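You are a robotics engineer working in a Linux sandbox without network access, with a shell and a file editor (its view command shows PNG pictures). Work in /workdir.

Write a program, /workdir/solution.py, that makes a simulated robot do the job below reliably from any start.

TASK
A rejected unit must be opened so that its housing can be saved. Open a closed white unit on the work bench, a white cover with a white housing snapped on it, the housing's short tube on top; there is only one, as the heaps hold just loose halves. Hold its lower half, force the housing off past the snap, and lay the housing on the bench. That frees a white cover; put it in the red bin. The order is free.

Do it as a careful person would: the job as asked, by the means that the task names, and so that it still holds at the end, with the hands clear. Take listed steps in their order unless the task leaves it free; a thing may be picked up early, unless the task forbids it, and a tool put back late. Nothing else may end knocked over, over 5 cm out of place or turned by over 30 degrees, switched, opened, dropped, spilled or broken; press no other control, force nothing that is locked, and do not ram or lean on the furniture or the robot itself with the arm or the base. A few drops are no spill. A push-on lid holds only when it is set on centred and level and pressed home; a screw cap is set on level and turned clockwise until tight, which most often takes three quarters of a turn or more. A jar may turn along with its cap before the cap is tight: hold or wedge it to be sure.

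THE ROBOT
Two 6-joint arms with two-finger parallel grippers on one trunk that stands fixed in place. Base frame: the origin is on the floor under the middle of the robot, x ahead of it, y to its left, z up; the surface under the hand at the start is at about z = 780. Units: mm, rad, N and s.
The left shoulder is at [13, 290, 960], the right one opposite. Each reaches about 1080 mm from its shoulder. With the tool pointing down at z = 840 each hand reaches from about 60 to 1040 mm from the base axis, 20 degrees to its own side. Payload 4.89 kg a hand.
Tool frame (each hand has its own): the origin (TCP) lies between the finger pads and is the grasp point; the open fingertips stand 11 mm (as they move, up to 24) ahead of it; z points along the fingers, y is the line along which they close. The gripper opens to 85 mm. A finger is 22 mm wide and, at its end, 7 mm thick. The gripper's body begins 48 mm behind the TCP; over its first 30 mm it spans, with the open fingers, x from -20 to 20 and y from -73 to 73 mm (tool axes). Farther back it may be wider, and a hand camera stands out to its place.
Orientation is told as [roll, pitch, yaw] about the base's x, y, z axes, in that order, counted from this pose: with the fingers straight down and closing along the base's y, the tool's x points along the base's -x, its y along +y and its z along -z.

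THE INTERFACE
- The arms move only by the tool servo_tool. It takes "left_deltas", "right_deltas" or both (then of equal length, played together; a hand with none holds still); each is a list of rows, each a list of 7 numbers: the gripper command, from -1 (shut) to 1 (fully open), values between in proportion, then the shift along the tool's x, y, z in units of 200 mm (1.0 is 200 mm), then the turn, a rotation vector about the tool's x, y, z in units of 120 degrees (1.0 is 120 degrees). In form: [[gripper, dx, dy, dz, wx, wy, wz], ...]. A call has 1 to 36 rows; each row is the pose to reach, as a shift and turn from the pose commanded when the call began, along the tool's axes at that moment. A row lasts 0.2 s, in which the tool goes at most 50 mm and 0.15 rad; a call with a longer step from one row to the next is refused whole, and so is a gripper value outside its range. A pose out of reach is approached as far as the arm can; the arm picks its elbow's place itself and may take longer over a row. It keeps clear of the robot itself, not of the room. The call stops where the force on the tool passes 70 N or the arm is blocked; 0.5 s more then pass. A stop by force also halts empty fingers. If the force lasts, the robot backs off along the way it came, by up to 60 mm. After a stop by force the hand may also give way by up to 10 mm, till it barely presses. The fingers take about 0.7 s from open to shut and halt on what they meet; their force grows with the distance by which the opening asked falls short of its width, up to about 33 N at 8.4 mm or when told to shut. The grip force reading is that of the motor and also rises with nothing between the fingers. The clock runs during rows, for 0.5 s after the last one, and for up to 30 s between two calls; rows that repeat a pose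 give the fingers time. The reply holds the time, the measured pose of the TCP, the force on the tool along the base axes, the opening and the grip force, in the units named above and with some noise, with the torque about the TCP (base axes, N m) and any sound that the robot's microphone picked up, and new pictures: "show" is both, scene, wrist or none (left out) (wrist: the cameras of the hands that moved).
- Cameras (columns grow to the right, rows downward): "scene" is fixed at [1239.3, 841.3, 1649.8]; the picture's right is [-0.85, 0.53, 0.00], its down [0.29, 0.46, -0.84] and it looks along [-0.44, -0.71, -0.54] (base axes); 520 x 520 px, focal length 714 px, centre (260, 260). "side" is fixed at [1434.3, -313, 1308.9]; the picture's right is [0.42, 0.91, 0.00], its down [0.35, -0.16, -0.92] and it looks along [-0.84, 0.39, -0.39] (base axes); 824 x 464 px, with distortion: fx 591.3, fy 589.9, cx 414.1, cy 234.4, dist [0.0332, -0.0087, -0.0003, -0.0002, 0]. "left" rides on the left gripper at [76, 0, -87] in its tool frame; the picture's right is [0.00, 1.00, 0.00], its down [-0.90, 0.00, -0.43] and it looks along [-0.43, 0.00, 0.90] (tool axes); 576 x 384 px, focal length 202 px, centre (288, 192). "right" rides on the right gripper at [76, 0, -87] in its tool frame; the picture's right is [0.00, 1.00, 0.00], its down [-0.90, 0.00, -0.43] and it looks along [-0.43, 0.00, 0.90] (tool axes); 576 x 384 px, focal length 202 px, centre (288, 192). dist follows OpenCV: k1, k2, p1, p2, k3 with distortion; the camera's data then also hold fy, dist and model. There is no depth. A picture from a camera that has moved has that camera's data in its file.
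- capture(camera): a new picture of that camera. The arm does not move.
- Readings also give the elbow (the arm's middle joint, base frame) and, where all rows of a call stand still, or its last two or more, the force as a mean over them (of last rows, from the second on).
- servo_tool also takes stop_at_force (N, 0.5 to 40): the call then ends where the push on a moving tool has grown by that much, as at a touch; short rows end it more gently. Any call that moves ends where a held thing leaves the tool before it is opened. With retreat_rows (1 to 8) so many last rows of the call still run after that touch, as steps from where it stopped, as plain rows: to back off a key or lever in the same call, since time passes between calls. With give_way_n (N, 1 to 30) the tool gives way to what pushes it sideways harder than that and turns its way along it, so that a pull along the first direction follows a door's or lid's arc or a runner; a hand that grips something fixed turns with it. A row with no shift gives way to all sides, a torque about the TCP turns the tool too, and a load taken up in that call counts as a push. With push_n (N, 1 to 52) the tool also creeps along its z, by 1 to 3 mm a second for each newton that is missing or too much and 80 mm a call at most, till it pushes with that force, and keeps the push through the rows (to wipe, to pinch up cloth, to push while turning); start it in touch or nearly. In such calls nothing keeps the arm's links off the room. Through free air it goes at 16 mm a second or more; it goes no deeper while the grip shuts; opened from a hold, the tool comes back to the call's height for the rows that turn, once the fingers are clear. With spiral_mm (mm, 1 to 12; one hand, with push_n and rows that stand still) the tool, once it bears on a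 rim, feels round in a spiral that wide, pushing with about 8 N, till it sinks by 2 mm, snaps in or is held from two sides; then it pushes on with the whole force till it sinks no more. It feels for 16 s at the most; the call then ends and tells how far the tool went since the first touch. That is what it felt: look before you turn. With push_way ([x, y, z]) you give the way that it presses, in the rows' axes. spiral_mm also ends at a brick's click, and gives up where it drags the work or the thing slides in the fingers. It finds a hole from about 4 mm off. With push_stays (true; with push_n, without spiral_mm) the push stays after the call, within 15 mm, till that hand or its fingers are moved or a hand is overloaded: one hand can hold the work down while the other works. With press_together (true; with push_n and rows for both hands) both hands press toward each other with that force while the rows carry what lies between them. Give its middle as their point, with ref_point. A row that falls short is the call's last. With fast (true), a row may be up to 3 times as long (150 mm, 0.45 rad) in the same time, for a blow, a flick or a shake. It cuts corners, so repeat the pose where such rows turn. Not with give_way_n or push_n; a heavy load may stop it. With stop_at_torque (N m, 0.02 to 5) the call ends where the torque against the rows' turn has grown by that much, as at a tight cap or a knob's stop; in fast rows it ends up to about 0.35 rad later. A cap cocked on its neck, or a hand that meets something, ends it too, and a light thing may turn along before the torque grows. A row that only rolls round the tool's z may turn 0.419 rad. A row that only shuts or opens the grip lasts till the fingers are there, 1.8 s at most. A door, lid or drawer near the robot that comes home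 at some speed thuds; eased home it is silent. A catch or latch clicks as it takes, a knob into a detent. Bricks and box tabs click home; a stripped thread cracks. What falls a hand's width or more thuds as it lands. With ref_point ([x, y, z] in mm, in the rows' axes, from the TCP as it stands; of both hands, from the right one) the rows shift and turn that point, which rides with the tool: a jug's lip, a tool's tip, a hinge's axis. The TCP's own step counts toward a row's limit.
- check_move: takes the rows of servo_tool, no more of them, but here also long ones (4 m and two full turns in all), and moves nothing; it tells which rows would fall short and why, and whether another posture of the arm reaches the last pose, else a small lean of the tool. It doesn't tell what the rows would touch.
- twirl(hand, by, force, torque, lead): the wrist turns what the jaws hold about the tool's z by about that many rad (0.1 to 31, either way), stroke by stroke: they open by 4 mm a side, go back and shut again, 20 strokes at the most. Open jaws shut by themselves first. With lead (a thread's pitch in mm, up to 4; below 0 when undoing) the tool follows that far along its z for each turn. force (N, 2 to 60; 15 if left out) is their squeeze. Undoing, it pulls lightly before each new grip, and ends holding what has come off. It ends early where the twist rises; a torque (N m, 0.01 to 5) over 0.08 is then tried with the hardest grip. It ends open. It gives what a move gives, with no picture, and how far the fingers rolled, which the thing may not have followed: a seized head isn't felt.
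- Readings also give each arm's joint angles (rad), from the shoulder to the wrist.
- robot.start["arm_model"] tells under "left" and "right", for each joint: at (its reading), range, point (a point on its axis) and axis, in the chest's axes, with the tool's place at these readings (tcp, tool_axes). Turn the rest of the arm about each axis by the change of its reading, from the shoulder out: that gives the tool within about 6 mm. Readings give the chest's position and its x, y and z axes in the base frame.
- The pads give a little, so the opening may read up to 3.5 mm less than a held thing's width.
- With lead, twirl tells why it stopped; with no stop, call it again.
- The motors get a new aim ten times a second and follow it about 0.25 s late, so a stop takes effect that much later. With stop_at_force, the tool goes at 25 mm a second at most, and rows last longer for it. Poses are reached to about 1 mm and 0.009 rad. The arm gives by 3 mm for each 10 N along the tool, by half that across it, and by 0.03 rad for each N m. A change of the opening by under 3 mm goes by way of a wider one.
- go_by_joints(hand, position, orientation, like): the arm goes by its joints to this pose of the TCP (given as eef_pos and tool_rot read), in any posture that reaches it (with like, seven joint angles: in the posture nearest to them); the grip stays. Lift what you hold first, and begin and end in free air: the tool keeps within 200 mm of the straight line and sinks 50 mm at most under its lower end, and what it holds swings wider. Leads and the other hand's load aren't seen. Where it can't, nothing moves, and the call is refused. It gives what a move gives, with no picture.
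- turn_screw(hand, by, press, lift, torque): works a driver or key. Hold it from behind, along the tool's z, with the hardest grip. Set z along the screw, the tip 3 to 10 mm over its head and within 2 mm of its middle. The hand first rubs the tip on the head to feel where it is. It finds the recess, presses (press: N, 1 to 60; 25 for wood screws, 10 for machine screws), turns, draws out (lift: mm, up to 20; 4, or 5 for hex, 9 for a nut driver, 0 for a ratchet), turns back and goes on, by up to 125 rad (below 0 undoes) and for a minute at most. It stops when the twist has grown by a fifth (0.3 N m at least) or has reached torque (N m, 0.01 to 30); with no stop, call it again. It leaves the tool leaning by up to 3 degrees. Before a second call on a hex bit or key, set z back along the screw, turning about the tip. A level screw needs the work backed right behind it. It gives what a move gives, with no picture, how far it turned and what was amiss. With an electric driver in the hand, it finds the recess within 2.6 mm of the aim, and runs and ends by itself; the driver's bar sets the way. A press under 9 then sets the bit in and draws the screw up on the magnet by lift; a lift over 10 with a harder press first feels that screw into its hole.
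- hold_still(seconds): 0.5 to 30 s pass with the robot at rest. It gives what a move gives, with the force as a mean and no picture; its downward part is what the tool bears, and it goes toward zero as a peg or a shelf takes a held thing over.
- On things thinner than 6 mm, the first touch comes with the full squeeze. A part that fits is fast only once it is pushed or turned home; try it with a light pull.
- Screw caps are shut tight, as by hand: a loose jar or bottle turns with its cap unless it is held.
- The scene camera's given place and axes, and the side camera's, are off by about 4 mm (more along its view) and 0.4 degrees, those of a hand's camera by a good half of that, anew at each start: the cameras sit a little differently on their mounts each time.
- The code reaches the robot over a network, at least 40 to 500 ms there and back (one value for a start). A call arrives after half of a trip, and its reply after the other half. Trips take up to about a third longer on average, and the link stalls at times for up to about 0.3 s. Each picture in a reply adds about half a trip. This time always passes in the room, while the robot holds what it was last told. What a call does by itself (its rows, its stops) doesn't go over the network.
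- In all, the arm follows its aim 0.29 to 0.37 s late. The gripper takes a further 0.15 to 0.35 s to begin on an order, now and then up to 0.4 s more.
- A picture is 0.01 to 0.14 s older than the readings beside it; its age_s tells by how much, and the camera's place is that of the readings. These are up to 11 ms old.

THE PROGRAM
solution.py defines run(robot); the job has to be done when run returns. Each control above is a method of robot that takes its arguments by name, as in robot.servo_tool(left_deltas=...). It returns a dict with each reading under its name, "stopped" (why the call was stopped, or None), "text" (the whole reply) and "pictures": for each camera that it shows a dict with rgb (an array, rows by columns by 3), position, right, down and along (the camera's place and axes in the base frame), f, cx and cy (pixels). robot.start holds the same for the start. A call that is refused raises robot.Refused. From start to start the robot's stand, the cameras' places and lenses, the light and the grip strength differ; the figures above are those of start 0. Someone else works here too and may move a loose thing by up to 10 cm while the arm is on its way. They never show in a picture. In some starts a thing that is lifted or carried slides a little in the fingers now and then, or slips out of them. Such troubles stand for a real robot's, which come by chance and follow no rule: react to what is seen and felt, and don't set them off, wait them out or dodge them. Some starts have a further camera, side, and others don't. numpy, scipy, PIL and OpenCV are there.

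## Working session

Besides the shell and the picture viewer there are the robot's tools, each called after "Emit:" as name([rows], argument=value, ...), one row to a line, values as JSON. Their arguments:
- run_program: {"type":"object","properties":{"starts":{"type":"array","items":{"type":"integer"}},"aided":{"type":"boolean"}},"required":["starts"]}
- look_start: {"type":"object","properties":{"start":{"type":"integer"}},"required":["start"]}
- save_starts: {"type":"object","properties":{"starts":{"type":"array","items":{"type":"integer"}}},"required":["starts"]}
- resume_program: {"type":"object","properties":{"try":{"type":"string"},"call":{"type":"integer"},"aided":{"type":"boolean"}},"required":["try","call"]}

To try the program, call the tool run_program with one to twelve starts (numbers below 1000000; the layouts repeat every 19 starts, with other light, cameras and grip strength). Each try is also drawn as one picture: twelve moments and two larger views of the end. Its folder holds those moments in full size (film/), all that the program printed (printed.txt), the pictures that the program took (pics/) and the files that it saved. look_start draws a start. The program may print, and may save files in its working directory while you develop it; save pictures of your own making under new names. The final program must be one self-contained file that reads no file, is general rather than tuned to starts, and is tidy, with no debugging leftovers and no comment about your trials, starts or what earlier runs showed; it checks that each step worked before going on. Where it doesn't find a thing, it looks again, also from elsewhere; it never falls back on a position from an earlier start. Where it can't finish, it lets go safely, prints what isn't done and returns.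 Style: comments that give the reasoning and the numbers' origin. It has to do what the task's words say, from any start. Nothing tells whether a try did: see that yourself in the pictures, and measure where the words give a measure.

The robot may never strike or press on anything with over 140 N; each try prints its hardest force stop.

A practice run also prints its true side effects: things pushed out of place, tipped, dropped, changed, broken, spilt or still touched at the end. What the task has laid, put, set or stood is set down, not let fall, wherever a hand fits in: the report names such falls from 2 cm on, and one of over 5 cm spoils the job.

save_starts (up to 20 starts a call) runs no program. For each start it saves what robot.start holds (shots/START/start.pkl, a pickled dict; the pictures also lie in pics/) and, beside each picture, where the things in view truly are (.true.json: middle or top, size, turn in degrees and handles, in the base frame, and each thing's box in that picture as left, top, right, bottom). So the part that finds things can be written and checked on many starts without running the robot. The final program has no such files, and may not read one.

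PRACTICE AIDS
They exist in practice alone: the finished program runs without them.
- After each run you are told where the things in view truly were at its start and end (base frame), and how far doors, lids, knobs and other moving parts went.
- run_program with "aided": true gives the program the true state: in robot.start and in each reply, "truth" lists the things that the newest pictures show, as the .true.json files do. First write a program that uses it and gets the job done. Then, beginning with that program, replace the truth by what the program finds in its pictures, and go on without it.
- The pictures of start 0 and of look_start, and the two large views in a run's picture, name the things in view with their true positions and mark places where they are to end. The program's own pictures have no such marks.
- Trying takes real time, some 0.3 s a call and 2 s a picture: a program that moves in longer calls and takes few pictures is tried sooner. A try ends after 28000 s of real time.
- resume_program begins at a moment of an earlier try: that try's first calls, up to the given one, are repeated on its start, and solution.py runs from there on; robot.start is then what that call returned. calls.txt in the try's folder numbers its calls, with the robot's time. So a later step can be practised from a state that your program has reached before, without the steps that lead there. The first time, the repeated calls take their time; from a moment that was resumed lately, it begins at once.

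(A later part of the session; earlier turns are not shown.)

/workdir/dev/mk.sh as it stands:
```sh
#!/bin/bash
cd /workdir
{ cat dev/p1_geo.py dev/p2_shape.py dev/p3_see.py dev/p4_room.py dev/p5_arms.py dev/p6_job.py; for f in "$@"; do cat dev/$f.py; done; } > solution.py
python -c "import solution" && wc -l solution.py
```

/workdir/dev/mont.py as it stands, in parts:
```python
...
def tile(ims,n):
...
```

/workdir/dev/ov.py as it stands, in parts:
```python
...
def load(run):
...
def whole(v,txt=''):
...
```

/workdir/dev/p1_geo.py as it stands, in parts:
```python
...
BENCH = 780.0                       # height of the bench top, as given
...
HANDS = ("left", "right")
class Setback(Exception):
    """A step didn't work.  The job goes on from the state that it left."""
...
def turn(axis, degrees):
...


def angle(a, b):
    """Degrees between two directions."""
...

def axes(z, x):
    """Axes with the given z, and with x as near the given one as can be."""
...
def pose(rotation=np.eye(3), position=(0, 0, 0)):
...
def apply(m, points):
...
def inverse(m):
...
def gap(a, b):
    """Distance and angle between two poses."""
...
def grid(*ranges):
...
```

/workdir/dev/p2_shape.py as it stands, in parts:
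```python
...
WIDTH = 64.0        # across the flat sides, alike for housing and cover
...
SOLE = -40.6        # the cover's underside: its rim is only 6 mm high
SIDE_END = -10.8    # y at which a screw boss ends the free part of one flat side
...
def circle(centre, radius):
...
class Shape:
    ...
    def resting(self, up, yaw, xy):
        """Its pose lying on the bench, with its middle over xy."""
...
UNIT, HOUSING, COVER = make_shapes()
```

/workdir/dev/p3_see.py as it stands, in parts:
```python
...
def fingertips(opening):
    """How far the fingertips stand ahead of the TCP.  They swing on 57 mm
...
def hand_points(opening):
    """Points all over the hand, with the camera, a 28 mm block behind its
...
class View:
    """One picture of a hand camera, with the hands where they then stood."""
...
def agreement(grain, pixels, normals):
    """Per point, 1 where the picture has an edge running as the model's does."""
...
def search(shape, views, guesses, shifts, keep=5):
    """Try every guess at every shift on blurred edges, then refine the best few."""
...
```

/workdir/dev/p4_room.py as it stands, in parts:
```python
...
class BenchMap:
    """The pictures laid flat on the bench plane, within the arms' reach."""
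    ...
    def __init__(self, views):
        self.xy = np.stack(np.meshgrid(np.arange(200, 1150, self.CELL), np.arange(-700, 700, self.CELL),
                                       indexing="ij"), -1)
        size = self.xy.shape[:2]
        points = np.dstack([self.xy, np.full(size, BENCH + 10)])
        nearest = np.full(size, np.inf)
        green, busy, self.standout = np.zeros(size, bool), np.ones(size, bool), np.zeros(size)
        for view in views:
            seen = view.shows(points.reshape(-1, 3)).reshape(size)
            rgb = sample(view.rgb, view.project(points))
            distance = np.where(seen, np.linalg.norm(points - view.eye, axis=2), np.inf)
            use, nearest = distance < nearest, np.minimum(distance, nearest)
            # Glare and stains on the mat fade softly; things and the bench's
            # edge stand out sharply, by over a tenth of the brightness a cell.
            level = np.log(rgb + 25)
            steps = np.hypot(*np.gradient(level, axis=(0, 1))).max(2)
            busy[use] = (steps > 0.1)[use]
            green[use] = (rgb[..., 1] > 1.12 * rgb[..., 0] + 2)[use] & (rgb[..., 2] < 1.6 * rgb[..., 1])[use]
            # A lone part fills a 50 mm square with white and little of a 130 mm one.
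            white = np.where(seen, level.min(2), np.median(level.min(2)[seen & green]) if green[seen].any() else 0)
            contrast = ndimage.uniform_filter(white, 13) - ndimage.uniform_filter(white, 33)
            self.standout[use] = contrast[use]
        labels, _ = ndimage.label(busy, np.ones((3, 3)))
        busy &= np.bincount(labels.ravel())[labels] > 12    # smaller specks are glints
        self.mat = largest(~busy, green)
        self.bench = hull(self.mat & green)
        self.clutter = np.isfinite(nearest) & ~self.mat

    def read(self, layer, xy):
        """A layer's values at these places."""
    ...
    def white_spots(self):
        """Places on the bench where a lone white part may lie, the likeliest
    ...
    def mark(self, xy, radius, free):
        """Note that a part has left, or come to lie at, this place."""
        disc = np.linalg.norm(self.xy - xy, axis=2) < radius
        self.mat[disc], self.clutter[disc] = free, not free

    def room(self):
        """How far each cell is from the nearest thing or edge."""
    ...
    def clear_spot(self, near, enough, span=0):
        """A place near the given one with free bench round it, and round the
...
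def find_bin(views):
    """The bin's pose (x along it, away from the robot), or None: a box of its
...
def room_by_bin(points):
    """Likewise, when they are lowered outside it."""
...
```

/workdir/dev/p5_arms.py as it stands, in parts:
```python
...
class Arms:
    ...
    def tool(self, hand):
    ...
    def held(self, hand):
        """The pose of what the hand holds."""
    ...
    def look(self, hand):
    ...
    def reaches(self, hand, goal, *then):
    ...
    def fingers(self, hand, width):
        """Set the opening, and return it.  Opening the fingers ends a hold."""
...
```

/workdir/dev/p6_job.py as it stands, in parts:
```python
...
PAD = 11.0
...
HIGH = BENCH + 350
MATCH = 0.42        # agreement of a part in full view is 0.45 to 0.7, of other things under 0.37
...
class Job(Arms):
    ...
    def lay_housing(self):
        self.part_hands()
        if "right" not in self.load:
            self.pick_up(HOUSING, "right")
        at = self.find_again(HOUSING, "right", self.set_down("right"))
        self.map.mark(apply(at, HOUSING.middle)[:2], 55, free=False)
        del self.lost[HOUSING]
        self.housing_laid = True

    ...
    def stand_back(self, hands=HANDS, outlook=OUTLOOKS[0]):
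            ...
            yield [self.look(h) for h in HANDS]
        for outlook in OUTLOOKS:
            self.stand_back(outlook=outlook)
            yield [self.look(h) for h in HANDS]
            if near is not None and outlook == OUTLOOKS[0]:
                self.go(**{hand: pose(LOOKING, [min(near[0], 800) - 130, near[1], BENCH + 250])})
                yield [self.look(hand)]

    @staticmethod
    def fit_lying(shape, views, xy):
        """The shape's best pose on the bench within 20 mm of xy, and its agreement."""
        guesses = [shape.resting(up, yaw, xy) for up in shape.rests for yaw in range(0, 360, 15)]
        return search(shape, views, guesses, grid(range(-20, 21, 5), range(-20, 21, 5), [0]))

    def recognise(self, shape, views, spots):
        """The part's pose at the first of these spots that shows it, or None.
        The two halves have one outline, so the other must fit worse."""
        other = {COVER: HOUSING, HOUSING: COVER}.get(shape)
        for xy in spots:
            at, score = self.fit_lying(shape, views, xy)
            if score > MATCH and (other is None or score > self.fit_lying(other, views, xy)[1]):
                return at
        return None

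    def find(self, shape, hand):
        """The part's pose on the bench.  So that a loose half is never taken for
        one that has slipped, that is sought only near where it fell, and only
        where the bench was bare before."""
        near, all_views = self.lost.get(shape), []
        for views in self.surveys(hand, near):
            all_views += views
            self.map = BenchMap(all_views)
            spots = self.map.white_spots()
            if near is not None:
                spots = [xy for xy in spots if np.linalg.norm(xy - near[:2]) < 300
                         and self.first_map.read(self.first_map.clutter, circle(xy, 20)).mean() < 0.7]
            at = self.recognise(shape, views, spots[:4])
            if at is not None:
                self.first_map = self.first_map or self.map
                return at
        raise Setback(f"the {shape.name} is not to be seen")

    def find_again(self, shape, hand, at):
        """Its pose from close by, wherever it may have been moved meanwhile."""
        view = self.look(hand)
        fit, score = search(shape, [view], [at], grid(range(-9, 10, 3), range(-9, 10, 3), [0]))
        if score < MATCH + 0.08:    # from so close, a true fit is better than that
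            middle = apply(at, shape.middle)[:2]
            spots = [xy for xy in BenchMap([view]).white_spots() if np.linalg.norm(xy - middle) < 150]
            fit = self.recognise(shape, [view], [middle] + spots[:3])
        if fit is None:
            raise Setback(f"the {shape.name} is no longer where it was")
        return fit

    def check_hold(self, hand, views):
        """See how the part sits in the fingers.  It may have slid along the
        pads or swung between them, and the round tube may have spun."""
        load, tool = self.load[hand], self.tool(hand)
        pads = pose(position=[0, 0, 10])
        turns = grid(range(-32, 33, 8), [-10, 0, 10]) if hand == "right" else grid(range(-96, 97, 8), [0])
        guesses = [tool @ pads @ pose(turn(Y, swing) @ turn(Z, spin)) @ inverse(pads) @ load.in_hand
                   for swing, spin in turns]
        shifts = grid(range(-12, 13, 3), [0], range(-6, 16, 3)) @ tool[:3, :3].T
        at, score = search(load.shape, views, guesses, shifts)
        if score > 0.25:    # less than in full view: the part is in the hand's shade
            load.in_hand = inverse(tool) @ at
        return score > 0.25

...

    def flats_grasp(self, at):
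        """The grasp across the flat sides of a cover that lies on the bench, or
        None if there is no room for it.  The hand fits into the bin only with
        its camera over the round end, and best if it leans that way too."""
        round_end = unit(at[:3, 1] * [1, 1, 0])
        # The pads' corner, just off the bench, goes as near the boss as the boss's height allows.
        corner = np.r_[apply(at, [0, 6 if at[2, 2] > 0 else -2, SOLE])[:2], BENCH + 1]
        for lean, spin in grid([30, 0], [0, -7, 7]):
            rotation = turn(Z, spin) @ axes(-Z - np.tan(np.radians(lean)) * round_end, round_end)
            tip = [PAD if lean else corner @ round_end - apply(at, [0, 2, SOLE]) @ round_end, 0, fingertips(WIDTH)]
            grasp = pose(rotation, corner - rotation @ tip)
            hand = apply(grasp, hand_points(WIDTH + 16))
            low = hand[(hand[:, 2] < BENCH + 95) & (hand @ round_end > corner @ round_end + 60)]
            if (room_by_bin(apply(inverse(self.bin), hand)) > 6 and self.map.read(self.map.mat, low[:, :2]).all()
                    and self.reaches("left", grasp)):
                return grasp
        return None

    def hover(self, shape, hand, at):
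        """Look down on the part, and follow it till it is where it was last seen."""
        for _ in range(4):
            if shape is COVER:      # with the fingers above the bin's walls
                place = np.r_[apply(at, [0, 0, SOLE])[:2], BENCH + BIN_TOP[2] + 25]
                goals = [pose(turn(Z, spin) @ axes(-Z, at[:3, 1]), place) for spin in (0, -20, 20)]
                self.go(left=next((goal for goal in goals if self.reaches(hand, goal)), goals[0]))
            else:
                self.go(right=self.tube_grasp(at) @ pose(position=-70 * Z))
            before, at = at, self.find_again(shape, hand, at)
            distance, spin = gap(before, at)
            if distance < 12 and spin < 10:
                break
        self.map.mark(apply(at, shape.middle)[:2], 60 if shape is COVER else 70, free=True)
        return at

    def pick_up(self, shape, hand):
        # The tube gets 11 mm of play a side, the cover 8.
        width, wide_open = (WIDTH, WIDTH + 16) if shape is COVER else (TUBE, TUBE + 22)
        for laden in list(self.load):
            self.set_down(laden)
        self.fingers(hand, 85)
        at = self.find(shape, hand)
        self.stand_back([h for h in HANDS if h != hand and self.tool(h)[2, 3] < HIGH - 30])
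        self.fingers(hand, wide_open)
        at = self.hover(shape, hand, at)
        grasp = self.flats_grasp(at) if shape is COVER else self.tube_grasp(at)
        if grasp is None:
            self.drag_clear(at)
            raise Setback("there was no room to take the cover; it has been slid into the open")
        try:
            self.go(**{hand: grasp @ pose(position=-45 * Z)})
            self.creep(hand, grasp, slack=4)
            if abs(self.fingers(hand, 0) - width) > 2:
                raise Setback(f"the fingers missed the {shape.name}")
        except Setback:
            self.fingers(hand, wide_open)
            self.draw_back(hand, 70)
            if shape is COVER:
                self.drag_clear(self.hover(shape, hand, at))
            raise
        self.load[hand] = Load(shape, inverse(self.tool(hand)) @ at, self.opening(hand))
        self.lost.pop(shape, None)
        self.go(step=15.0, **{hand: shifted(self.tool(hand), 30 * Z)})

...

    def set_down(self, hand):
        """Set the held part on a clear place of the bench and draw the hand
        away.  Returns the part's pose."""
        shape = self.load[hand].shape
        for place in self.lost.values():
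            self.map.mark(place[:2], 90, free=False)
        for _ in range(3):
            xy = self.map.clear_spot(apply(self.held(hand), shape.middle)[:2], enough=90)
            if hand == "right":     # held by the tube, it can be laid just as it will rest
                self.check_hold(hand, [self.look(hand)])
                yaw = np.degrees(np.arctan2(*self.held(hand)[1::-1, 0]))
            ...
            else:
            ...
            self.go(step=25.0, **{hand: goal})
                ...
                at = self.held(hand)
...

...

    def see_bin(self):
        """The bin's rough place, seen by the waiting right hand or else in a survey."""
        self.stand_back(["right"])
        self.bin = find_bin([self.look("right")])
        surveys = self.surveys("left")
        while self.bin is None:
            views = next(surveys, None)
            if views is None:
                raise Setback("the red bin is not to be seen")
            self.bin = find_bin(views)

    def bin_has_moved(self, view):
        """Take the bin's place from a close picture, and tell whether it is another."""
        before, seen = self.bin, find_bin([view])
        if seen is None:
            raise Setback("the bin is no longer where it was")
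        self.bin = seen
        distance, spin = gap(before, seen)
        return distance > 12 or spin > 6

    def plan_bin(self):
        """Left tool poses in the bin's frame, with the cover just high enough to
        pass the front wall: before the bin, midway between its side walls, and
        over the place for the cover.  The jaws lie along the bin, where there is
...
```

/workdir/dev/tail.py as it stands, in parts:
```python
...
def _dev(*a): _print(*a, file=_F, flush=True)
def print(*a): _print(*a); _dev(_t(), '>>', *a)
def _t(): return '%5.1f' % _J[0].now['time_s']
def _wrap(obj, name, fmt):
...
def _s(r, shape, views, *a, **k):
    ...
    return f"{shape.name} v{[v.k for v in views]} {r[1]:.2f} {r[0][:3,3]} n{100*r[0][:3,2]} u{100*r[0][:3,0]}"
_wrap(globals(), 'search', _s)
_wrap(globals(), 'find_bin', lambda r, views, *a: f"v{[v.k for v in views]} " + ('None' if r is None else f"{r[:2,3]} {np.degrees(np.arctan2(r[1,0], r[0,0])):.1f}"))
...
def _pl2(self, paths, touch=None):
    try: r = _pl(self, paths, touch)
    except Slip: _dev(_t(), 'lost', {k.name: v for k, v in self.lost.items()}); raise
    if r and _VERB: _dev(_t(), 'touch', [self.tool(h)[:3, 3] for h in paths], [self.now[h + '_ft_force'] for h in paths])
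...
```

View /workdir/v/z.png

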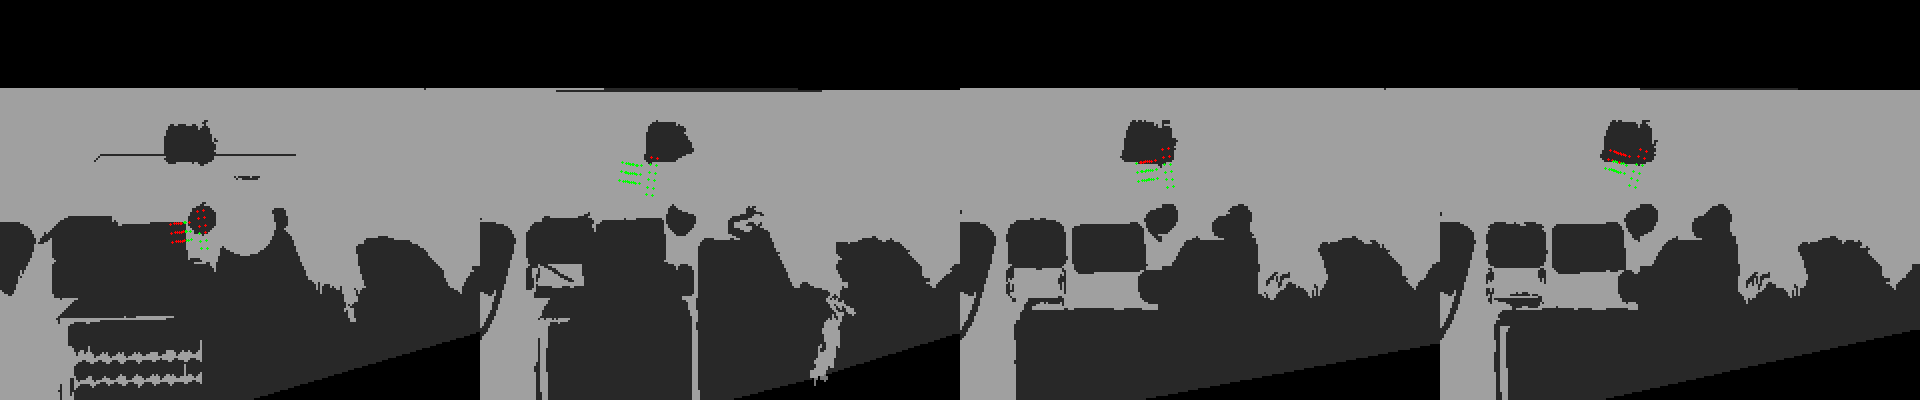

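```bash
cd /workdir; cat > dev/t14.py <<'E'
exec(open('dev/ov.py').read().split("if __name__")[0])
import glob
for run in ('012','011_start8','011_start6','010_start2'):
    V=load(run)
    for k,v in enumerate(V):
        if v.e['load'] or not v.e['fits']: continue
        tr=[t for t in (v.e['reply'].get('truth') or []) if t['name']=='plastic cover' and abs(t['middle'][1])<260 and t['middle'][2]<800]
        fits=[f for f in v.e['fits'] if f[0]=='cover']
        if not tr or not fits or v.camera!='left': continue
        xy=np.array(tr[0]['middle'][:2]); out=[]
        for up in COVER.rests:
            at,sc=search(COVER,[v],[COVER.resting(up,y,xy) for y in range(0,360,15)],grid(range(-20,21,5),range(-20,21,5),[0]),keep=3)
            out.append('%.2f h%5.1f t%3.0f'%(sc,apply(at,COVER.points)[:,2].min()-BENCH,angle(at[:3,:3]@up,Z)))
        print(run[-2:],k,int(np.linalg.norm(v.eye-tr[0]['middle'])),tr[0]['middle'][2],' | '.join(out))
E
python dev/t14.py
```

```text
Traceback (most recent call last):
  File "/workdir/dev/t14.py", line 7, in <module>
    tr=[t for t in (v.e['reply'].get('truth') or []) if t['name']=='plastic cover' and abs(t['middle'][1])<260 and t['middle'][2]<800]
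                                                                                           ~^^^^^^^^^^
KeyError: 'middle'
```

```bash
cd /workdir; python - <<'E'
import pickle
L=pickle.load(open('runs/012_start2/log.pkl','rb'))
print([t for t in L[8]['reply']['truth'] if 'cover' in t['name']][:2])
E
```

```text
[{'name': 'plastic cover', 'centre': [689.0, 89.0, 790.0], 'size': [81.0, 76.0, 19.0], 'yaw': 97.0, 'tilt': 180, 'foot_top_z': [780.0, 799.0]}, {'name': 'plastic cover', 'centre': [755.0, 367.0, 805.0], 'size': [81.0, 76.0, 19.0], 'yaw': -71.0, 'tilt': 152, 'foot_top_z': [778.0, 832.0]}]
```

```bash
cd /workdir; sed -i "s/t\['middle'\]/t['centre']/g; s/tr\[0\]\['middle'\]\[2\],/tr[0].get('tilt'),/; s/\['middle'\]/['centre']/g" dev/t14.py; python dev/t14.py
```

```text
12 5 539 180 0.48 h  3.2 t 12 | 0.45 h -7.0 t  1
12 7 342 180 0.52 h-14.5 t  9 | 0.54 h -1.6 t  1
12 8 237 180 0.49 h-10.2 t  4 | 0.55 h -1.3 t  3
12 10 506 180 0.50 h -4.2 t 12 | 0.50 h -1.1 t  2
12 12 371 180 0.50 h-23.0 t  7 | 0.52 h -1.3 t  1
12 13 238 180 0.59 h-15.4 t 12 | 0.58 h -0.9 t  2
12 17 518 180 0.45 h -4.9 t 12 | 0.47 h-11.1 t  3
12 19 396 180 0.48 h -7.4 t 12 | 0.47 h -6.7 t  1
12 20 237 180 0.48 h-12.9 t  8 | 0.51 h -0.1 t  1
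12 21 240 180 0.49 h-14.0 t  8 | 0.53 h -1.6 t  2
12 23 463 180 0.53 h -7.0 t 12 | 0.52 h -3.6 t  1
12 25 238 180 0.55 h-14.5 t 11 | 0.54 h -1.2 t  2
12 29 487 180 0.49 h -9.4 t  9 | 0.50 h -2.1 t  1
12 31 236 180 0.58 h-15.5 t 13 | 0.56 h -0.6 t  1
12 38 525 180 0.45 h-22.6 t 13 | 0.45 h -3.8 t  2
12 40 335 180 0.52 h-11.3 t 11 | 0.54 h -4.2 t  1
12 41 239 180 0.55 h-15.7 t 14 | 0.56 h -0.7 t  2
12 43 480 180 0.48 h-11.3 t 12 | 0.49 h -5.7 t  2
12 45 367 180 0.47 h-22.1 t  8 | 0.48 h -5.7 t  2
12 46 237 180 0.55 h-15.3 t 12 | 0.49 h -0.7 t  1
12 47 240 180 0.53 h-14.0 t 11 | 0.50 h -0.3 t  1
t8 13 295 180 0.41 h -9.3 t 15 | 0.37 h -8.8 t  7
t8 14 513 180 0.50 h-18.1 t 10 | 0.45 h  0.1 t  6
t8 16 209 180 0.50 h-11.7 t  9 | 0.50 h -5.0 t  4
t6 8 329 13 0.57 h  3.8 t  2 | 0.30 h  7.8 t  5
t6 9 213 13 0.68 h -0.1 t  2 | 0.44 h  0.6 t 16
t2 7 434 180 0.52 h -5.1 t 19 | 0.47 h -0.7 t  5
t2 9 176 180 0.49 h-11.7 t 12 | 0.57 h -3.1 t  1
t2 10 434 180 0.52 h -6.9 t 19 | 0.50 h -3.2 t  8
t2 12 176 180 0.49 h-12.2 t 11 | 0.59 h -3.3 t  1
t2 13 473 13 0.55 h  1.5 t  2 | 0.31 h  4.5 t 14
t2 15 177 13 0.61 h -2.1 t  0 | 0.28 h -2.0 t 20
```

```bash
cd /workdir; python - <<'E'
def sub(s,a,b,new):
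    i=s.index(a); j=s.index(b,i) if b else len(s); return s[:i]+new+s[j:]
s=open('dev/p6_job.py').read()
s=sub(s,'    @staticmethod\n    def fit_lying','    def find(self','''    @staticmethod
    def fit_lying(shape, views, xy):
        """The shape's best pose on the bench within 20 mm of xy, and its agreement.
        A cover on its back looks just like an upright one sunk 12 mm into the
        bench, so the fit that stays on the bench is preferred."""
        shifts = grid(range(-20, 21, 5), range(-20, 21, 5), [0])
        fits = [search(shape, views, [shape.resting(up, yaw, xy) for yaw in range(0, 360, 15)], shifts, keep=4)
                for up in shape.rests]
        return max(fits, key=lambda f: f[1] - 0.015 * abs(apply(f[0], shape.points)[:, 2].min() - BENCH))

    def recognise(self, shape, views, spots):
        """The part's pose at that one of these spots which shows it best, or None.
        The two halves have one outline, so the other must fit worse."""
        other = {COVER: HOUSING, HOUSING: COVER}.get(shape)
        for at, score in sorted((self.fit_lying(shape, views, xy) for xy in spots), key=lambda f: -f[1]):
            if score > MATCH and (other is None or score > self.fit_lying(other, views, apply(at, shape.middle))[1]):
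                return at
        return None

''')
s=s.replace('''                self.first_map = self.first_map or self.map
''','''                self.first_map = self.first_map or self.map
                self.bin = find_bin(all_views) if shape is COVER else self.bin
''') if False else s
s=sub(s,'    def find_again','    def check_hold','''    def find_again(self, shape, hand, at):
        """Its pose from close by, wherever it may have been moved meanwhile."""
        view, middle = self.look(hand), apply(at, shape.middle)[:2]
        spots = [xy for xy in BenchMap([view]).white_spots() if 15 < np.linalg.norm(xy - middle) < 150]
        fit = self.recognise(shape, [view], [middle] + spots[:2])
        if fit is None:
            raise Setback(f"the {shape.name} is no longer where it was")
        return fit

''')
s=sub(s,'    def flats_grasp','    def hover','''    def flats_grasp(self, at):
        """The grasp on a cover that lies on the bench, or None if there is no room
        for it: upright, across the flat sides and clear of the boss, the tips
        just off the bench.  Only with its camera over the round end will the
        hand fit into the bin."""
        x, y, _ = apply(at, [0, SIDE_END + PAD + 2, SOLE])
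        for spin in (0, -7, 7):
            grasp = pose(turn(Z, spin) @ axes(-Z, at[:3, 1]), [x, y, BENCH + 0.5 + fingertips(WIDTH)])
            if room_by_bin(apply(inverse(self.bin) @ grasp, hand_points(WIDTH + 16))) > 8 and self.reaches("left", grasp):
                return grasp
        return None

''')
s=s.replace('''            xy = self.map.clear_spot(apply(self.held(hand), shape.middle)[:2], enough=90)
''','''            xy = self.map.clear_spot(apply(self.held(hand), shape.middle)[:2] + aside, enough=90)
''').replace('def set_down(self, hand):','def set_down(self, hand, aside=(0, 0)):')
s=s.replace('''        at = self.find_again(HOUSING, "right", self.set_down("right"))
''','''        at = self.set_down("right", aside=(0, -90))     # out of the left hand's way
        at = self.find_again(HOUSING, "right", at)
''')
s=sub(s,'    def see_bin','    def plan_bin','''    def see_bin(self):
        """Unless the bin's place is known, get it roughly from the waiting right
        hand or else in a survey."""
        self.stand_back(["right"])
        if self.bin is None:
            self.bin = find_bin([self.look("right")])
        surveys = self.surveys("left")
        while self.bin is None:
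            views = next(surveys, None)
            if views is None:
                raise Setback("the red bin is not to be seen")
            self.bin = find_bin(views)

    def bin_has_moved(self, view):
        """Take the bin's place from a close picture, and tell whether it is
        another.  Two such pictures may differ by 12 mm."""
        before, self.bin = self.bin, find_bin([view])
        if self.bin is None:
            raise Setback("the bin is no longer where it was")
        distance, spin = gap(before, self.bin)
        return distance > 20 or spin > 6

''')
s=s.replace('''        self.stand_back([h for h in HANDS if h != hand and self.tool(h)[2, 3] < HIGH - 30])
        self.fingers(hand, wide_open)''','''        self.stand_back([h for h in HANDS if h != hand and self.tool(h)[2, 3] < HIGH - 30])
        self.fingers(hand, wide_open)''')
open('dev/p6_job.py','w').write(s)
s=open('dev/tail.py').read()
s=s.replace("""    except Slip: _dev(_t(), 'lost', {k.name: v for k, v in self.lost.items()}); raise""","""    except Slip: _dev(_t(), 'lost', {k.name: v for k, v in self.lost.items()}, self.now['stopped']); raise""")
s=s.replace("_wrap(globals(), 'search', _s)","""_wrap(globals(), 'search', lambda r, *a, **k: _s(r, *a, **k) if r[1] > 0.33 else (_s(r, *a, **k), '')[1])""")
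open('dev/tail.py','w').write(s)
E
dev/mk.sh tail; rm -f dev.txt
```

```text
1223 solution.py
```

Emit:
run_program(starts=[6,2,9,10,11,12], aided=true)

```text
start 6: the program ran to its end; ended at 137 s after 69 calls; force stops 0; side effects: none; picture: runs/013_start6/film.png
truly, at the start (base frame, mm): plastic cover middle [641.0, -157.0, 789.0], turned -89.0 degrees; reject bin middle [950.0, 115.0, 842.0], turned -90.0 degrees; spray bottle trigger middle [820.0, -353.0, 1005.0], turned to -0.0 degrees (shut 0.0, open 20.0); plastic housing middle [645.0, -147.0, 814.0], turned -89.0 degrees
truly, at the end (base frame, mm): plastic cover middle [981.0, 108.0, 794.0], turned 85.0 degrees; reject bin middle [950.0, 115.0, 842.0], turned -90.0 degrees; plastic housing middle [626.0, -118.0, 797.0], turned -91.0 degrees; spray bottle trigger middle [820.0, -353.0, 1005.0], turned to -0.0 degrees (shut 0.0, open 20.0)
truly, parts that move: spray bottle trigger turns from 0 (shut) to 20 (open) degrees: -0 at the start, -0 to -0 on the way, -0 at the end; ink pad lid turns from 180 (shut) to 0 (open) degrees: -0 at the start, -0 to -0 on the way, -0 at the end
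Done: housing on the bench, cover in the red bin.

start 2: the program ran to its end; ended at 117 s after 69 calls; force stops 0; side effects: none; picture: runs/013_start2/film.png
truly, at the start (base frame, mm): plastic cover middle [541.0, -157.0, 789.0], turned -89.0 degrees; reject bin middle [850.0, 115.0, 842.0], turned -90.0 degrees; spray bottle trigger middle [720.0, -353.0, 1005.0], turned to -0.0 degrees (shut 0.0, open 20.0); plastic housing middle [545.0, -147.0, 814.0], turned -89.0 degrees; spray bottle middle [720.0, -390.0, 915.0], turned -90.0 degrees
truly, at the end (base frame, mm): plastic cover middle [874.0, 114.0, 794.0], turned 85.0 degrees; reject bin middle [850.0, 115.0, 842.0], turned -90.0 degrees; spray bottle trigger middle [720.0, -353.0, 1005.0], turned to -0.0 degrees (shut 0.0, open 20.0); plastic housing middle [528.0, -113.0, 797.0], turned -94.0 degrees; spray bottle middle [720.0, -390.0, 915.0], turned -90.0 degrees
truly, parts that move: spray bottle trigger turns from 0 (shut) to 20 (open) degrees: -0 at the start, -0 to -0 on the way, -0 at the end; ink pad lid turns from 180 (shut) to 0 (open) degrees: -0 at the start, -0 to -0 on the way, -0 at the end
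Done: housing on the bench, cover in the red bin.

start 9: the program ran to its end; ended at 136 s after 69 calls; force stops 0; side effects: none; picture: runs/013_start9/film.png
truly, at the start (base frame, mm): plastic cover middle [641.0, -157.0, 789.0], turned -89.0 degrees; reject bin middle [950.0, 115.0, 842.0], turned -90.0 degrees; spray bottle trigger middle [820.0, -354.0, 1005.0], turned to -0.0 degrees (shut 0.0, open 20.0); plastic housing middle [645.0, -147.0, 814.0], turned -89.0 degrees; spray bottle middle [820.0, -390.0, 915.0], turned -90.0 degrees
truly, at the end (base frame, mm): plastic cover middle [982.0, 113.0, 794.0], turned 83.0 degrees; reject bin middle [950.0, 115.0, 842.0], turned -90.0 degrees; plastic housing middle [598.0, -118.0, 797.0], turned -90.0 degrees; spray bottle trigger middle [820.0, -354.0, 1005.0], turned to -0.0 degrees (shut 0.0, open 20.0)
truly, parts that move: spray bottle trigger turns from 0 (shut) to 20 (open) degrees: -0 at the start, -0 to -0 on the way, -0 at the end; ink pad lid turns from 180 (shut) to 0 (open) degrees: -0 at the start, -0 to -0 on the way, -0 at the end; top bench drawer unit drawer slides from 0 (shut) to 455 (open) mm: 0 at the start, 0 to 0 on the way, 0 at the end
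Done: housing on the bench, cover in the red bin.

start 10: the program ran to its end; ended at 559 s after 394 calls; force stops 0; side effects: none; picture: runs/013_start10/film.png
truly, at the start (base frame, mm): plastic cover middle [591.0, -157.0, 789.0], turned -89.0 degrees; reject bin middle [900.0, 115.0, 842.0], turned -90.0 degrees; spray bottle trigger middle [770.0, -354.0, 1005.0], turned to -0.0 degrees (shut 0.0, open 20.0); plastic housing middle [595.0, -147.0, 814.0], turned -89.0 degrees; spray bottle middle [770.0, -390.0, 915.0], turned -90.0 degrees
truly, at the end (base frame, mm): plastic cover middle [742.0, 169.0, 789.0], turned -106.0 degrees; reject bin middle [900.0, 115.0, 842.0], turned -90.0 degrees; spray bottle trigger middle [770.0, -354.0, 1005.0], turned to -0.0 degrees (shut 0.0, open 20.0); plastic housing middle [574.0, -120.0, 797.0], turned -87.0 degrees; spray bottle middle [770.0, -390.0, 915.0], turned -90.0 degrees
truly, parts that move: spray bottle trigger turns from 0 (shut) to 20 (open) degrees: -0 at the start, -0 to -0 on the way, -0 at the end; ink pad lid turns from 180 (shut) to 0 (open) degrees: -0 at the start, -0 to -0 on the way, -0 at the end
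Setback: the cover slipped out of the left hand
Setback: there was no room to take the cover; it has been slid into the open
Setback: there was no room to take the cover; it has been slid into the open
Setback: there was no room to take the cover; it has been slid into the open
Setback: there was no room to take the cover; it has been slid into the open
Setback: there was no room to take the cover; it has been slid into the open
Setback: there was no room to take the cover; it has been slid into the open
Setback: there was no room to take the cover; it has been slid into the open
Setback: there was no room to take the cover; it has been slid into the open
Setback: there was no room to take the cover; it has been slid into the open
Setback: there was no room to take the cover; it has been slid into the open
Not done: putting the cover in the red bin

start 11: the program ran to its end; ended at 159 s after 83 calls; force stops 0; side effects: none; picture: runs/013_start11/film.png
truly, at the start (base frame, mm): plastic cover middle [541.0, -157.0, 789.0], turned -89.0 degrees; reject bin middle [850.0, 115.0, 842.0], turned -90.0 degrees; spray bottle trigger middle [720.0, -353.0, 1005.0], turned to -0.0 degrees (shut 0.0, open 20.0); plastic housing middle [545.0, -147.0, 814.0], turned -89.0 degrees; spray bottle middle [720.0, -390.0, 915.0], turned -90.0 degrees; plastic cover middle [755.0, 367.0, 805.0], turned -71.0 degrees; empty tape core middle [680.0, 0.0, 785.0], turned -90.0 degrees
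truly, at the end (base frame, mm): plastic cover middle [785.0, 122.0, 794.0], turned -79.0 degrees; reject bin middle [850.0, 115.0, 842.0], turned -90.0 degrees; spray bottle trigger middle [720.0, -353.0, 1005.0], turned to -0.0 degrees (shut 0.0, open 20.0); plastic housing middle [528.0, -114.0, 797.0], turned -90.0 degrees; spray bottle middle [720.0, -390.0, 915.0], turned -90.0 degrees
truly, parts that move: spray bottle trigger turns from 0 (shut) to 20 (open) degrees: -0 at the start, -0 to -0 on the way, -0 at the end; ink pad lid turns from 180 (shut) to 0 (open) degrees: -0 at the start, -0 to -0 on the way, -0 at the end
Setback: the cover slipped out of the left hand
Setback: the cover slipped out of the left hand
Done: housing on the bench, cover in the red bin.

start 12: the program ran to its end; ended at 433 s after 207 calls; force stops 0; side effects: none; picture: runs/013_start12/film.png
truly, at the start (base frame, mm): plastic cover middle [591.0, -157.0, 789.0], turned -89.0 degrees; reject bin middle [900.0, 115.0, 842.0], turned -90.0 degrees; spray bottle trigger middle [770.0, -353.0, 1005.0], turned to -0.0 degrees (shut 0.0, open 20.0); plastic housing middle [595.0, -147.0, 814.0], turned -89.0 degrees
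truly, at the end (base frame, mm): plastic cover middle [577.0, 134.0, 789.0], turned -89.0 degrees; reject bin middle [900.0, 115.0, 842.0], turned -90.0 degrees; spray bottle trigger middle [770.0, -353.0, 1005.0], turned to -0.0 degrees (shut 0.0, open 20.0); plastic housing middle [576.0, -115.0, 797.0], turned -80.0 degrees; spray bottle middle [770.0, -390.0, 915.0], turned -90.0 degrees
truly, parts that move: spray bottle trigger turns from 0 (shut) to 20 (open) degrees: -0 at the start, -0 to -0 on the way, -0 at the end; ink pad lid turns from 180 (shut) to 0 (open) degrees: -0 at the start, -0 to -0 on the way, -0 at the end
Setback: the cover slipped out of the left hand
Setback: the cover is not to be seen
Setback: the cover is not to be seen
Setback: the cover is not to be seen
Setback: the cover is not to be seen
Setback: the cover is not to be seen
Setback: the cover is not to be seen
Setback: the cover is not to be seen
Setback: the cover is not to be seen
Setback: the cover is not to be seen
Setback: the cover is not to be seen
Not done: putting the cover in the red bin
```

```bash
cd /workdir; grep -v 'housing\|unit' runs/013_start10/dev.txt | cut -c1-150 | sed -n 5,48p; echo; grep -v 'housing\|unit' runs/013_start12/dev.txt | cut -c1-150 | sed -n 5,26p; grep -h lost runs/013*/dev.txt
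```

```text
 62.0 pull pop True
 65.4 check_hold right True off [-1.   1.6  3.8] rot [-2.1  1.3 -2.1]
 72.4 lower_onto right True -6.1
 76.0 search cover v[6] 0.39 [ 575.1 -113.1  820. ] n[11.8 11.9 98.6] u[ 99.1   5.3 -12.5]
 84.5 find_bin v[7] [895.2 114.2] 5.4
 86.4 plan_bin [  0.    0.  142.5] [  0.   24.  142.5] z[ 33.7  17.4 -92.5] x[-5.9 98.5 16.3]
 90.2 search cover v[8] 0.45 [678.2  53.5 904.4] n[ 14.2 -98.  -13.8] u[93.7  8.8 33.8]
 90.2 check_hold left True off [4.9 0.1 3.8] rot [ 0.1 -1.6  0.1]
 90.2 find_bin v[8] [898.7 115.5] -0.5
 90.2 plan_bin [  0.    0.  144.3] [  0.   24.  144.3] z[ 33.7  17.4 -92.5] x[-5.9 98.5 16.3]
 96.1 lost {'cover': array([799.4, 121. , 904.6])} stopped in row 9 (left hand): the held thing left the tool; the commanded pose is now the measured 
 96.1 >> Setback: the cover slipped out of the left hand
101.6 find_bin v[9] [898. 117.] 0.1
101.6 white_in_bin 1300
103.7 find_bin v[10] [904.8 116.5] 0.5
103.7 white_in_bin 92
105.9 find_bin v[11] [897.6 112.7] 0.4
105.9 white_in_bin 456
111.5 search cover v[12, 13] 0.47 [750.2 180.6 829.9] n[15.5  6.4 98.6] u[ 95.5 -26.6 -13.3]
111.5 search cover v[12, 13] 0.33 [747.5 174.9 746.8] n[-16.2  -8.5 -98.3] u[-94.6  29.6  13. ]
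123.3 search cover v[14] 0.68 [750.9 181.6 834.6] n[14.6  9.8 98.4] u[ 95.2 -28.3 -11.4]
123.3 search cover v[14] 0.44 [749.1 169.2 763.5] n[ 10.4 -25.2 -96.2] u[-95.2  25.5 -16.9]
123.3 search cover v[14] 0.69 [750.9 181.7 834.5] n[14.6  9.9 98.4] u[ 95.3 -28.3 -11.3]
123.3 search cover v[14] 0.44 [748.8 168.9 763. ] n[  9.8 -25.4 -96.2] u[-95.3  25.5 -16.5]
123.3 flats_grasp None
129.8 fingers left 0.0
142.1 drag_clear [750.9 181.7 834.5] -> [799.4 121.  904.6]
142.1 >> Setback: there was no room to take the cover; it has been slid into the open
148.2 find_bin v[15] [897.1 116. ] 0.4
148.2 white_in_bin 1456
150.4 find_bin v[16] [901.8 116. ] 0.9
150.4 white_in_bin 20
152.5 find_bin v[17] [898.1 111.5] 0.0
152.5 white_in_bin 320
158.2 search cover v[18, 19] 0.47 [750. 181. 830.] n[13.   7.9 98.8] u[ 95.7 -27.2 -10.4]
167.9 search cover v[20] 0.68 [751.1 182.1 835. ] n[15.1 10.1 98.3] u[ 95.2 -28.1 -11.8]
167.9 search cover v[20] 0.43 [748.6 168.7 762.8] n[  9.3 -26.5 -96. ] u[-95.3  25.6 -16.3]
167.9 search cover v[20] 0.68 [751.  182.1 835.1] n[15.  10.  98.4] u[ 95.3 -28.1 -11.7]
167.9 search cover v[20] 0.43 [749.4 168.3 763.4] n[ 11.4 -27.8 -95.4] u[-95.   25.1 -18.6]
167.9 flats_grasp None
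174.6 fingers left 0.0
186.6 drag_clear [751.1 182.1 835. ] -> [799.4 121.  904.6]
186.6 >> Setback: there was no room to take the cover; it has been slid into the open
193.1 find_bin v[21] [897. 116.] 0.4

 69.1 pull pop True
 73.8 lost {'cover': array([578.7,  99.5, 837.6])} stopped in row 6 (left hand): the held thing left the tool; the commanded pose is now the measured 
 73.8 >> Setback: the cover slipped out of the left hand
 73.8 check_hold right True off [-1.   0.  -0.2] rot [ 0.1 -0.3 -0.2]
 80.7 lower_onto right True 2.4
 84.6 search cover v[6] 0.47 [ 576.6 -114.2  826.8] n[ 2.9  1.3 99.9] u[98.3 18.2 -3.1]
 94.0 find_bin v[7] [902.5 114.7] 2.7
125.5 >> Setback: the cover is not to be seen
160.1 >> Setback: the cover is not to be seen
194.4 >> Setback: the cover is not to be seen
228.6 >> Setback: the cover is not to be seen
263.3 >> Setback: the cover is not to be seen
293.9 >> Setback: the cover is not to be seen
323.5 >> Setback: the cover is not to be seen
356.6 >> Setback: the cover is not to be seen
390.6 >> Setback: the cover is not to be seen
425.4 >> Setback: the cover is not to be seen
433.0 >> Not done: putting the cover in the red bin
time 433.0
 96.1 lost {'cover': array([799.4, 121. , 904.6])} stopped in row 9 (left hand): the held thing left the tool; the commanded pose is now the measured one
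 98.0 lost {'cover': array([530.5,  98.7, 884.7])} stopped in row 1 (left hand): the held thing left the tool; the commanded pose is now the measured one
142.0 lost {'cover': array([833.7, 110.8, 883.6])} stopped in row 12 (left hand): the held thing left the tool; the commanded pose is now the measured one
 73.8 lost {'cover': array([578.7,  99.5, 837.6])} stopped in row 6 (left hand): the held thing left the tool; the commanded pose is now the measured one
```

```bash
cd /workdir; cat > dev/t15.py <<'E'
exec(open('dev/ov.py').read().split("if __name__")[0])
V=load('013_start12'); W=load('013_start10')
m0=BenchMap(V[:2]); m=BenchMap(V[8:10]); print(m0.white_spots(), m.white_spots(), [m0.read(m0.clutter,circle(xy,20)).mean() for xy in m.white_spots()])
def show(m): return cv2.resize(np.dstack([m.mat*120+m.bench*40,m.mat*120+m.bench*40,m.mat*120+m.bench*40+m.clutter*80]).astype(np.uint8),None,fx=2,fy=2,interpolation=0)[20:420,130:610]
ims=[show(m0),show(m),whole(V[0]),whole(V[1]),whole(V[8]),whole(V[9]),whole(W[14],'10/14'),whole(W[12],'10/12')]
cv2.imwrite('v/z.png',tile(ims,4))
print([t for t in W[14].e['reply']['truth'] if 'cover' in t['name']][:1])
E
python dev/t15.py
```

```text
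[array([ 604., -168.]), array([ 872., -396.]), array([736., 144.]), array([732.,   4.]), array([800., 356.]), array([ 772., -148.]), array([880., 560.]), array([1140.,  208.]), array([ 956., -240.]), array([924., 648.]), array([840., 452.]), array([824.,  76.])] [array([584., 120.]), array([ 572., -132.]), array([1028., -468.]), array([ 912., -496.]), array([732., 144.]), array([728.,  -4.]), array([1148., -356.]), array([ 912., -408.]), array([800., 348.]), array([876., 552.]), array([ 436., -312.]), array([ 768., -148.]), array([ 436., -380.]), array([764., -76.]), array([820., 444.]), array([912., 644.]), array([1084.,  288.]), array([880., 228.]), array([852., -20.])] [np.float64(0.0), np.float64(0.64), np.float64(0.38), np.float64(0.38), np.float64(0.88), np.float64(1.0), np.float64(0.0), np.float64(0.26), np.float64(1.0), np.float64(1.0), np.float64(0.12), np.float64(1.0), np.float64(0.24), np.float64(1.0), np.float64(1.0), np.float64(0.8), np.float64(1.0), np.float64(0.38), np.float64(1.0)]
[{'name': 'plastic cover', 'centre': [742.0, 169.0, 789.0], 'size': [81.0, 76.0, 19.0], 'yaw': -106.0, 'tilt': 13, 'foot_top_z': [767.0, 810.0]}]
```

View /workdir/v/z.png

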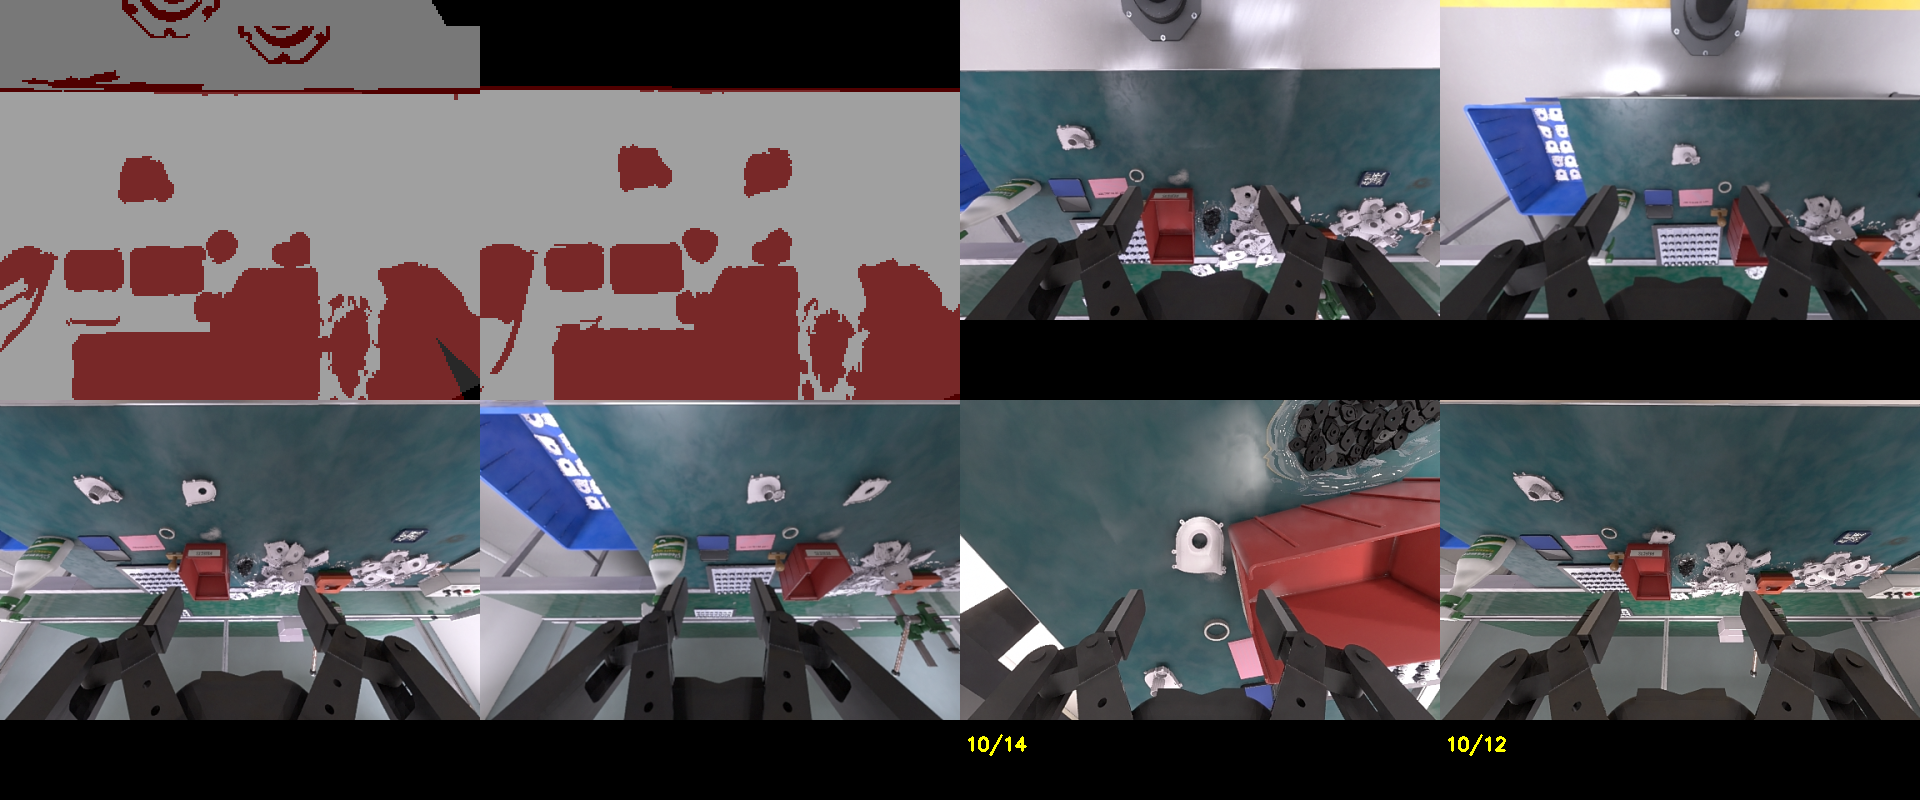

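```bash
cd /workdir; python - <<'E'
def sub(s,a,b,new):
    i=s.index(a); j=s.index(b,i) if b else len(s); return s[:i]+new+s[j:]
s=open('dev/p4_room.py').read()
s=s.replace('''        green, busy, self.standout = np.zeros(size, bool), np.ones(size, bool), np.zeros(size)
''','''        green, busy = np.zeros(size, bool), np.ones(size, bool)
        self.white, self.standout = np.zeros(size), np.zeros(size)
''')
s=sub(s,'            # A lone part fills','        labels, _ = ndimage.label(busy','''            if (seen & green).any():
                # Whiteness, as the logarithm of the brightness over the mat's.  A
                # lone part fills a 50 mm square with it and little of a 130 mm one.
                white = seen * (level.min(2) - np.median(level.min(2)[seen & green]))
                contrast = ndimage.uniform_filter(white, 13) - ndimage.uniform_filter(white, 33)
                self.white[use], self.standout[use] = white[use], contrast[use]
''')
s=s.replace('''        self.clutter = np.isfinite(nearest) & ~self.mat
''','')
s=s.replace('''        disc = np.linalg.norm(self.xy - xy, axis=2) < radius
        self.mat[disc], self.clutter[disc] = free, not free
''','''        disc = np.linalg.norm(self.xy - xy, axis=2) < radius
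        self.mat[disc] = free
        self.white[disc] *= not free
''')
open('dev/p4_room.py','w').write(s)
E
cat > dev/t16.py <<'E'
exec(open('dev/ov.py').read().split("if __name__")[0])
for k in range(19):
    s=pickle.load(open(f'shots/{k}/start.pkl','rb'))
    m=BenchMap([View(s,h,{}) for h in HANDS]); sp=m.white_spots(); hx=sp[0][0]
    f=lambda xy: m.read(m.white,circle(xy,22)).mean()
    free=[f((hx+dx,y)) for dx in range(-150,150,15) for y in range(30,300,15)]
    print(k,'unit %.2f'%f(sp[0]),'freemax %.2f'%max(free),'heap',['%.2f'%f(p) for p in sp if 280<p[1]<520 and p[0]<hx+330])
E
python dev/t16.py
```

```text
0 unit 1.03 freemax 0.25 heap ['0.75', '0.71']
1 unit 1.16 freemax 0.37 heap ['0.89', '0.91']
2 unit 0.96 freemax 0.34 heap ['0.87', '0.71']
3 unit 1.14 freemax 0.29 heap ['0.80', '0.82']
4 unit 1.13 freemax 0.36 heap ['0.74', '0.73']
5 unit 0.88 freemax 0.61 heap ['0.97', '0.75']
6 unit 1.11 freemax 0.34 heap ['0.78', '0.79']
7 unit 1.15 freemax 0.37 heap ['0.77', '0.80']
8 unit 1.00 freemax 0.39 heap ['0.82', '0.66']
9 unit 1.12 freemax 0.30 heap ['0.74', '0.62']
10 unit 1.11 freemax 0.36 heap ['0.81', '0.72']
11 unit 1.08 freemax 0.34 heap ['0.78', '0.63']
12 unit 1.12 freemax 0.50 heap ['0.69', '0.74']
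13 unit 1.09 freemax 0.37 heap ['0.83', '0.60']
14 unit 1.13 freemax 0.30 heap ['0.77', '0.67']
15 unit 1.07 freemax 0.36 heap ['0.78', '0.71']
16 unit 0.99 freemax 0.35 heap ['0.80', '0.75']
17 unit 1.10 freemax 0.39 heap ['0.75', '0.56']
18 unit 1.05 freemax 0.46 heap ['0.81', '0.85']
```

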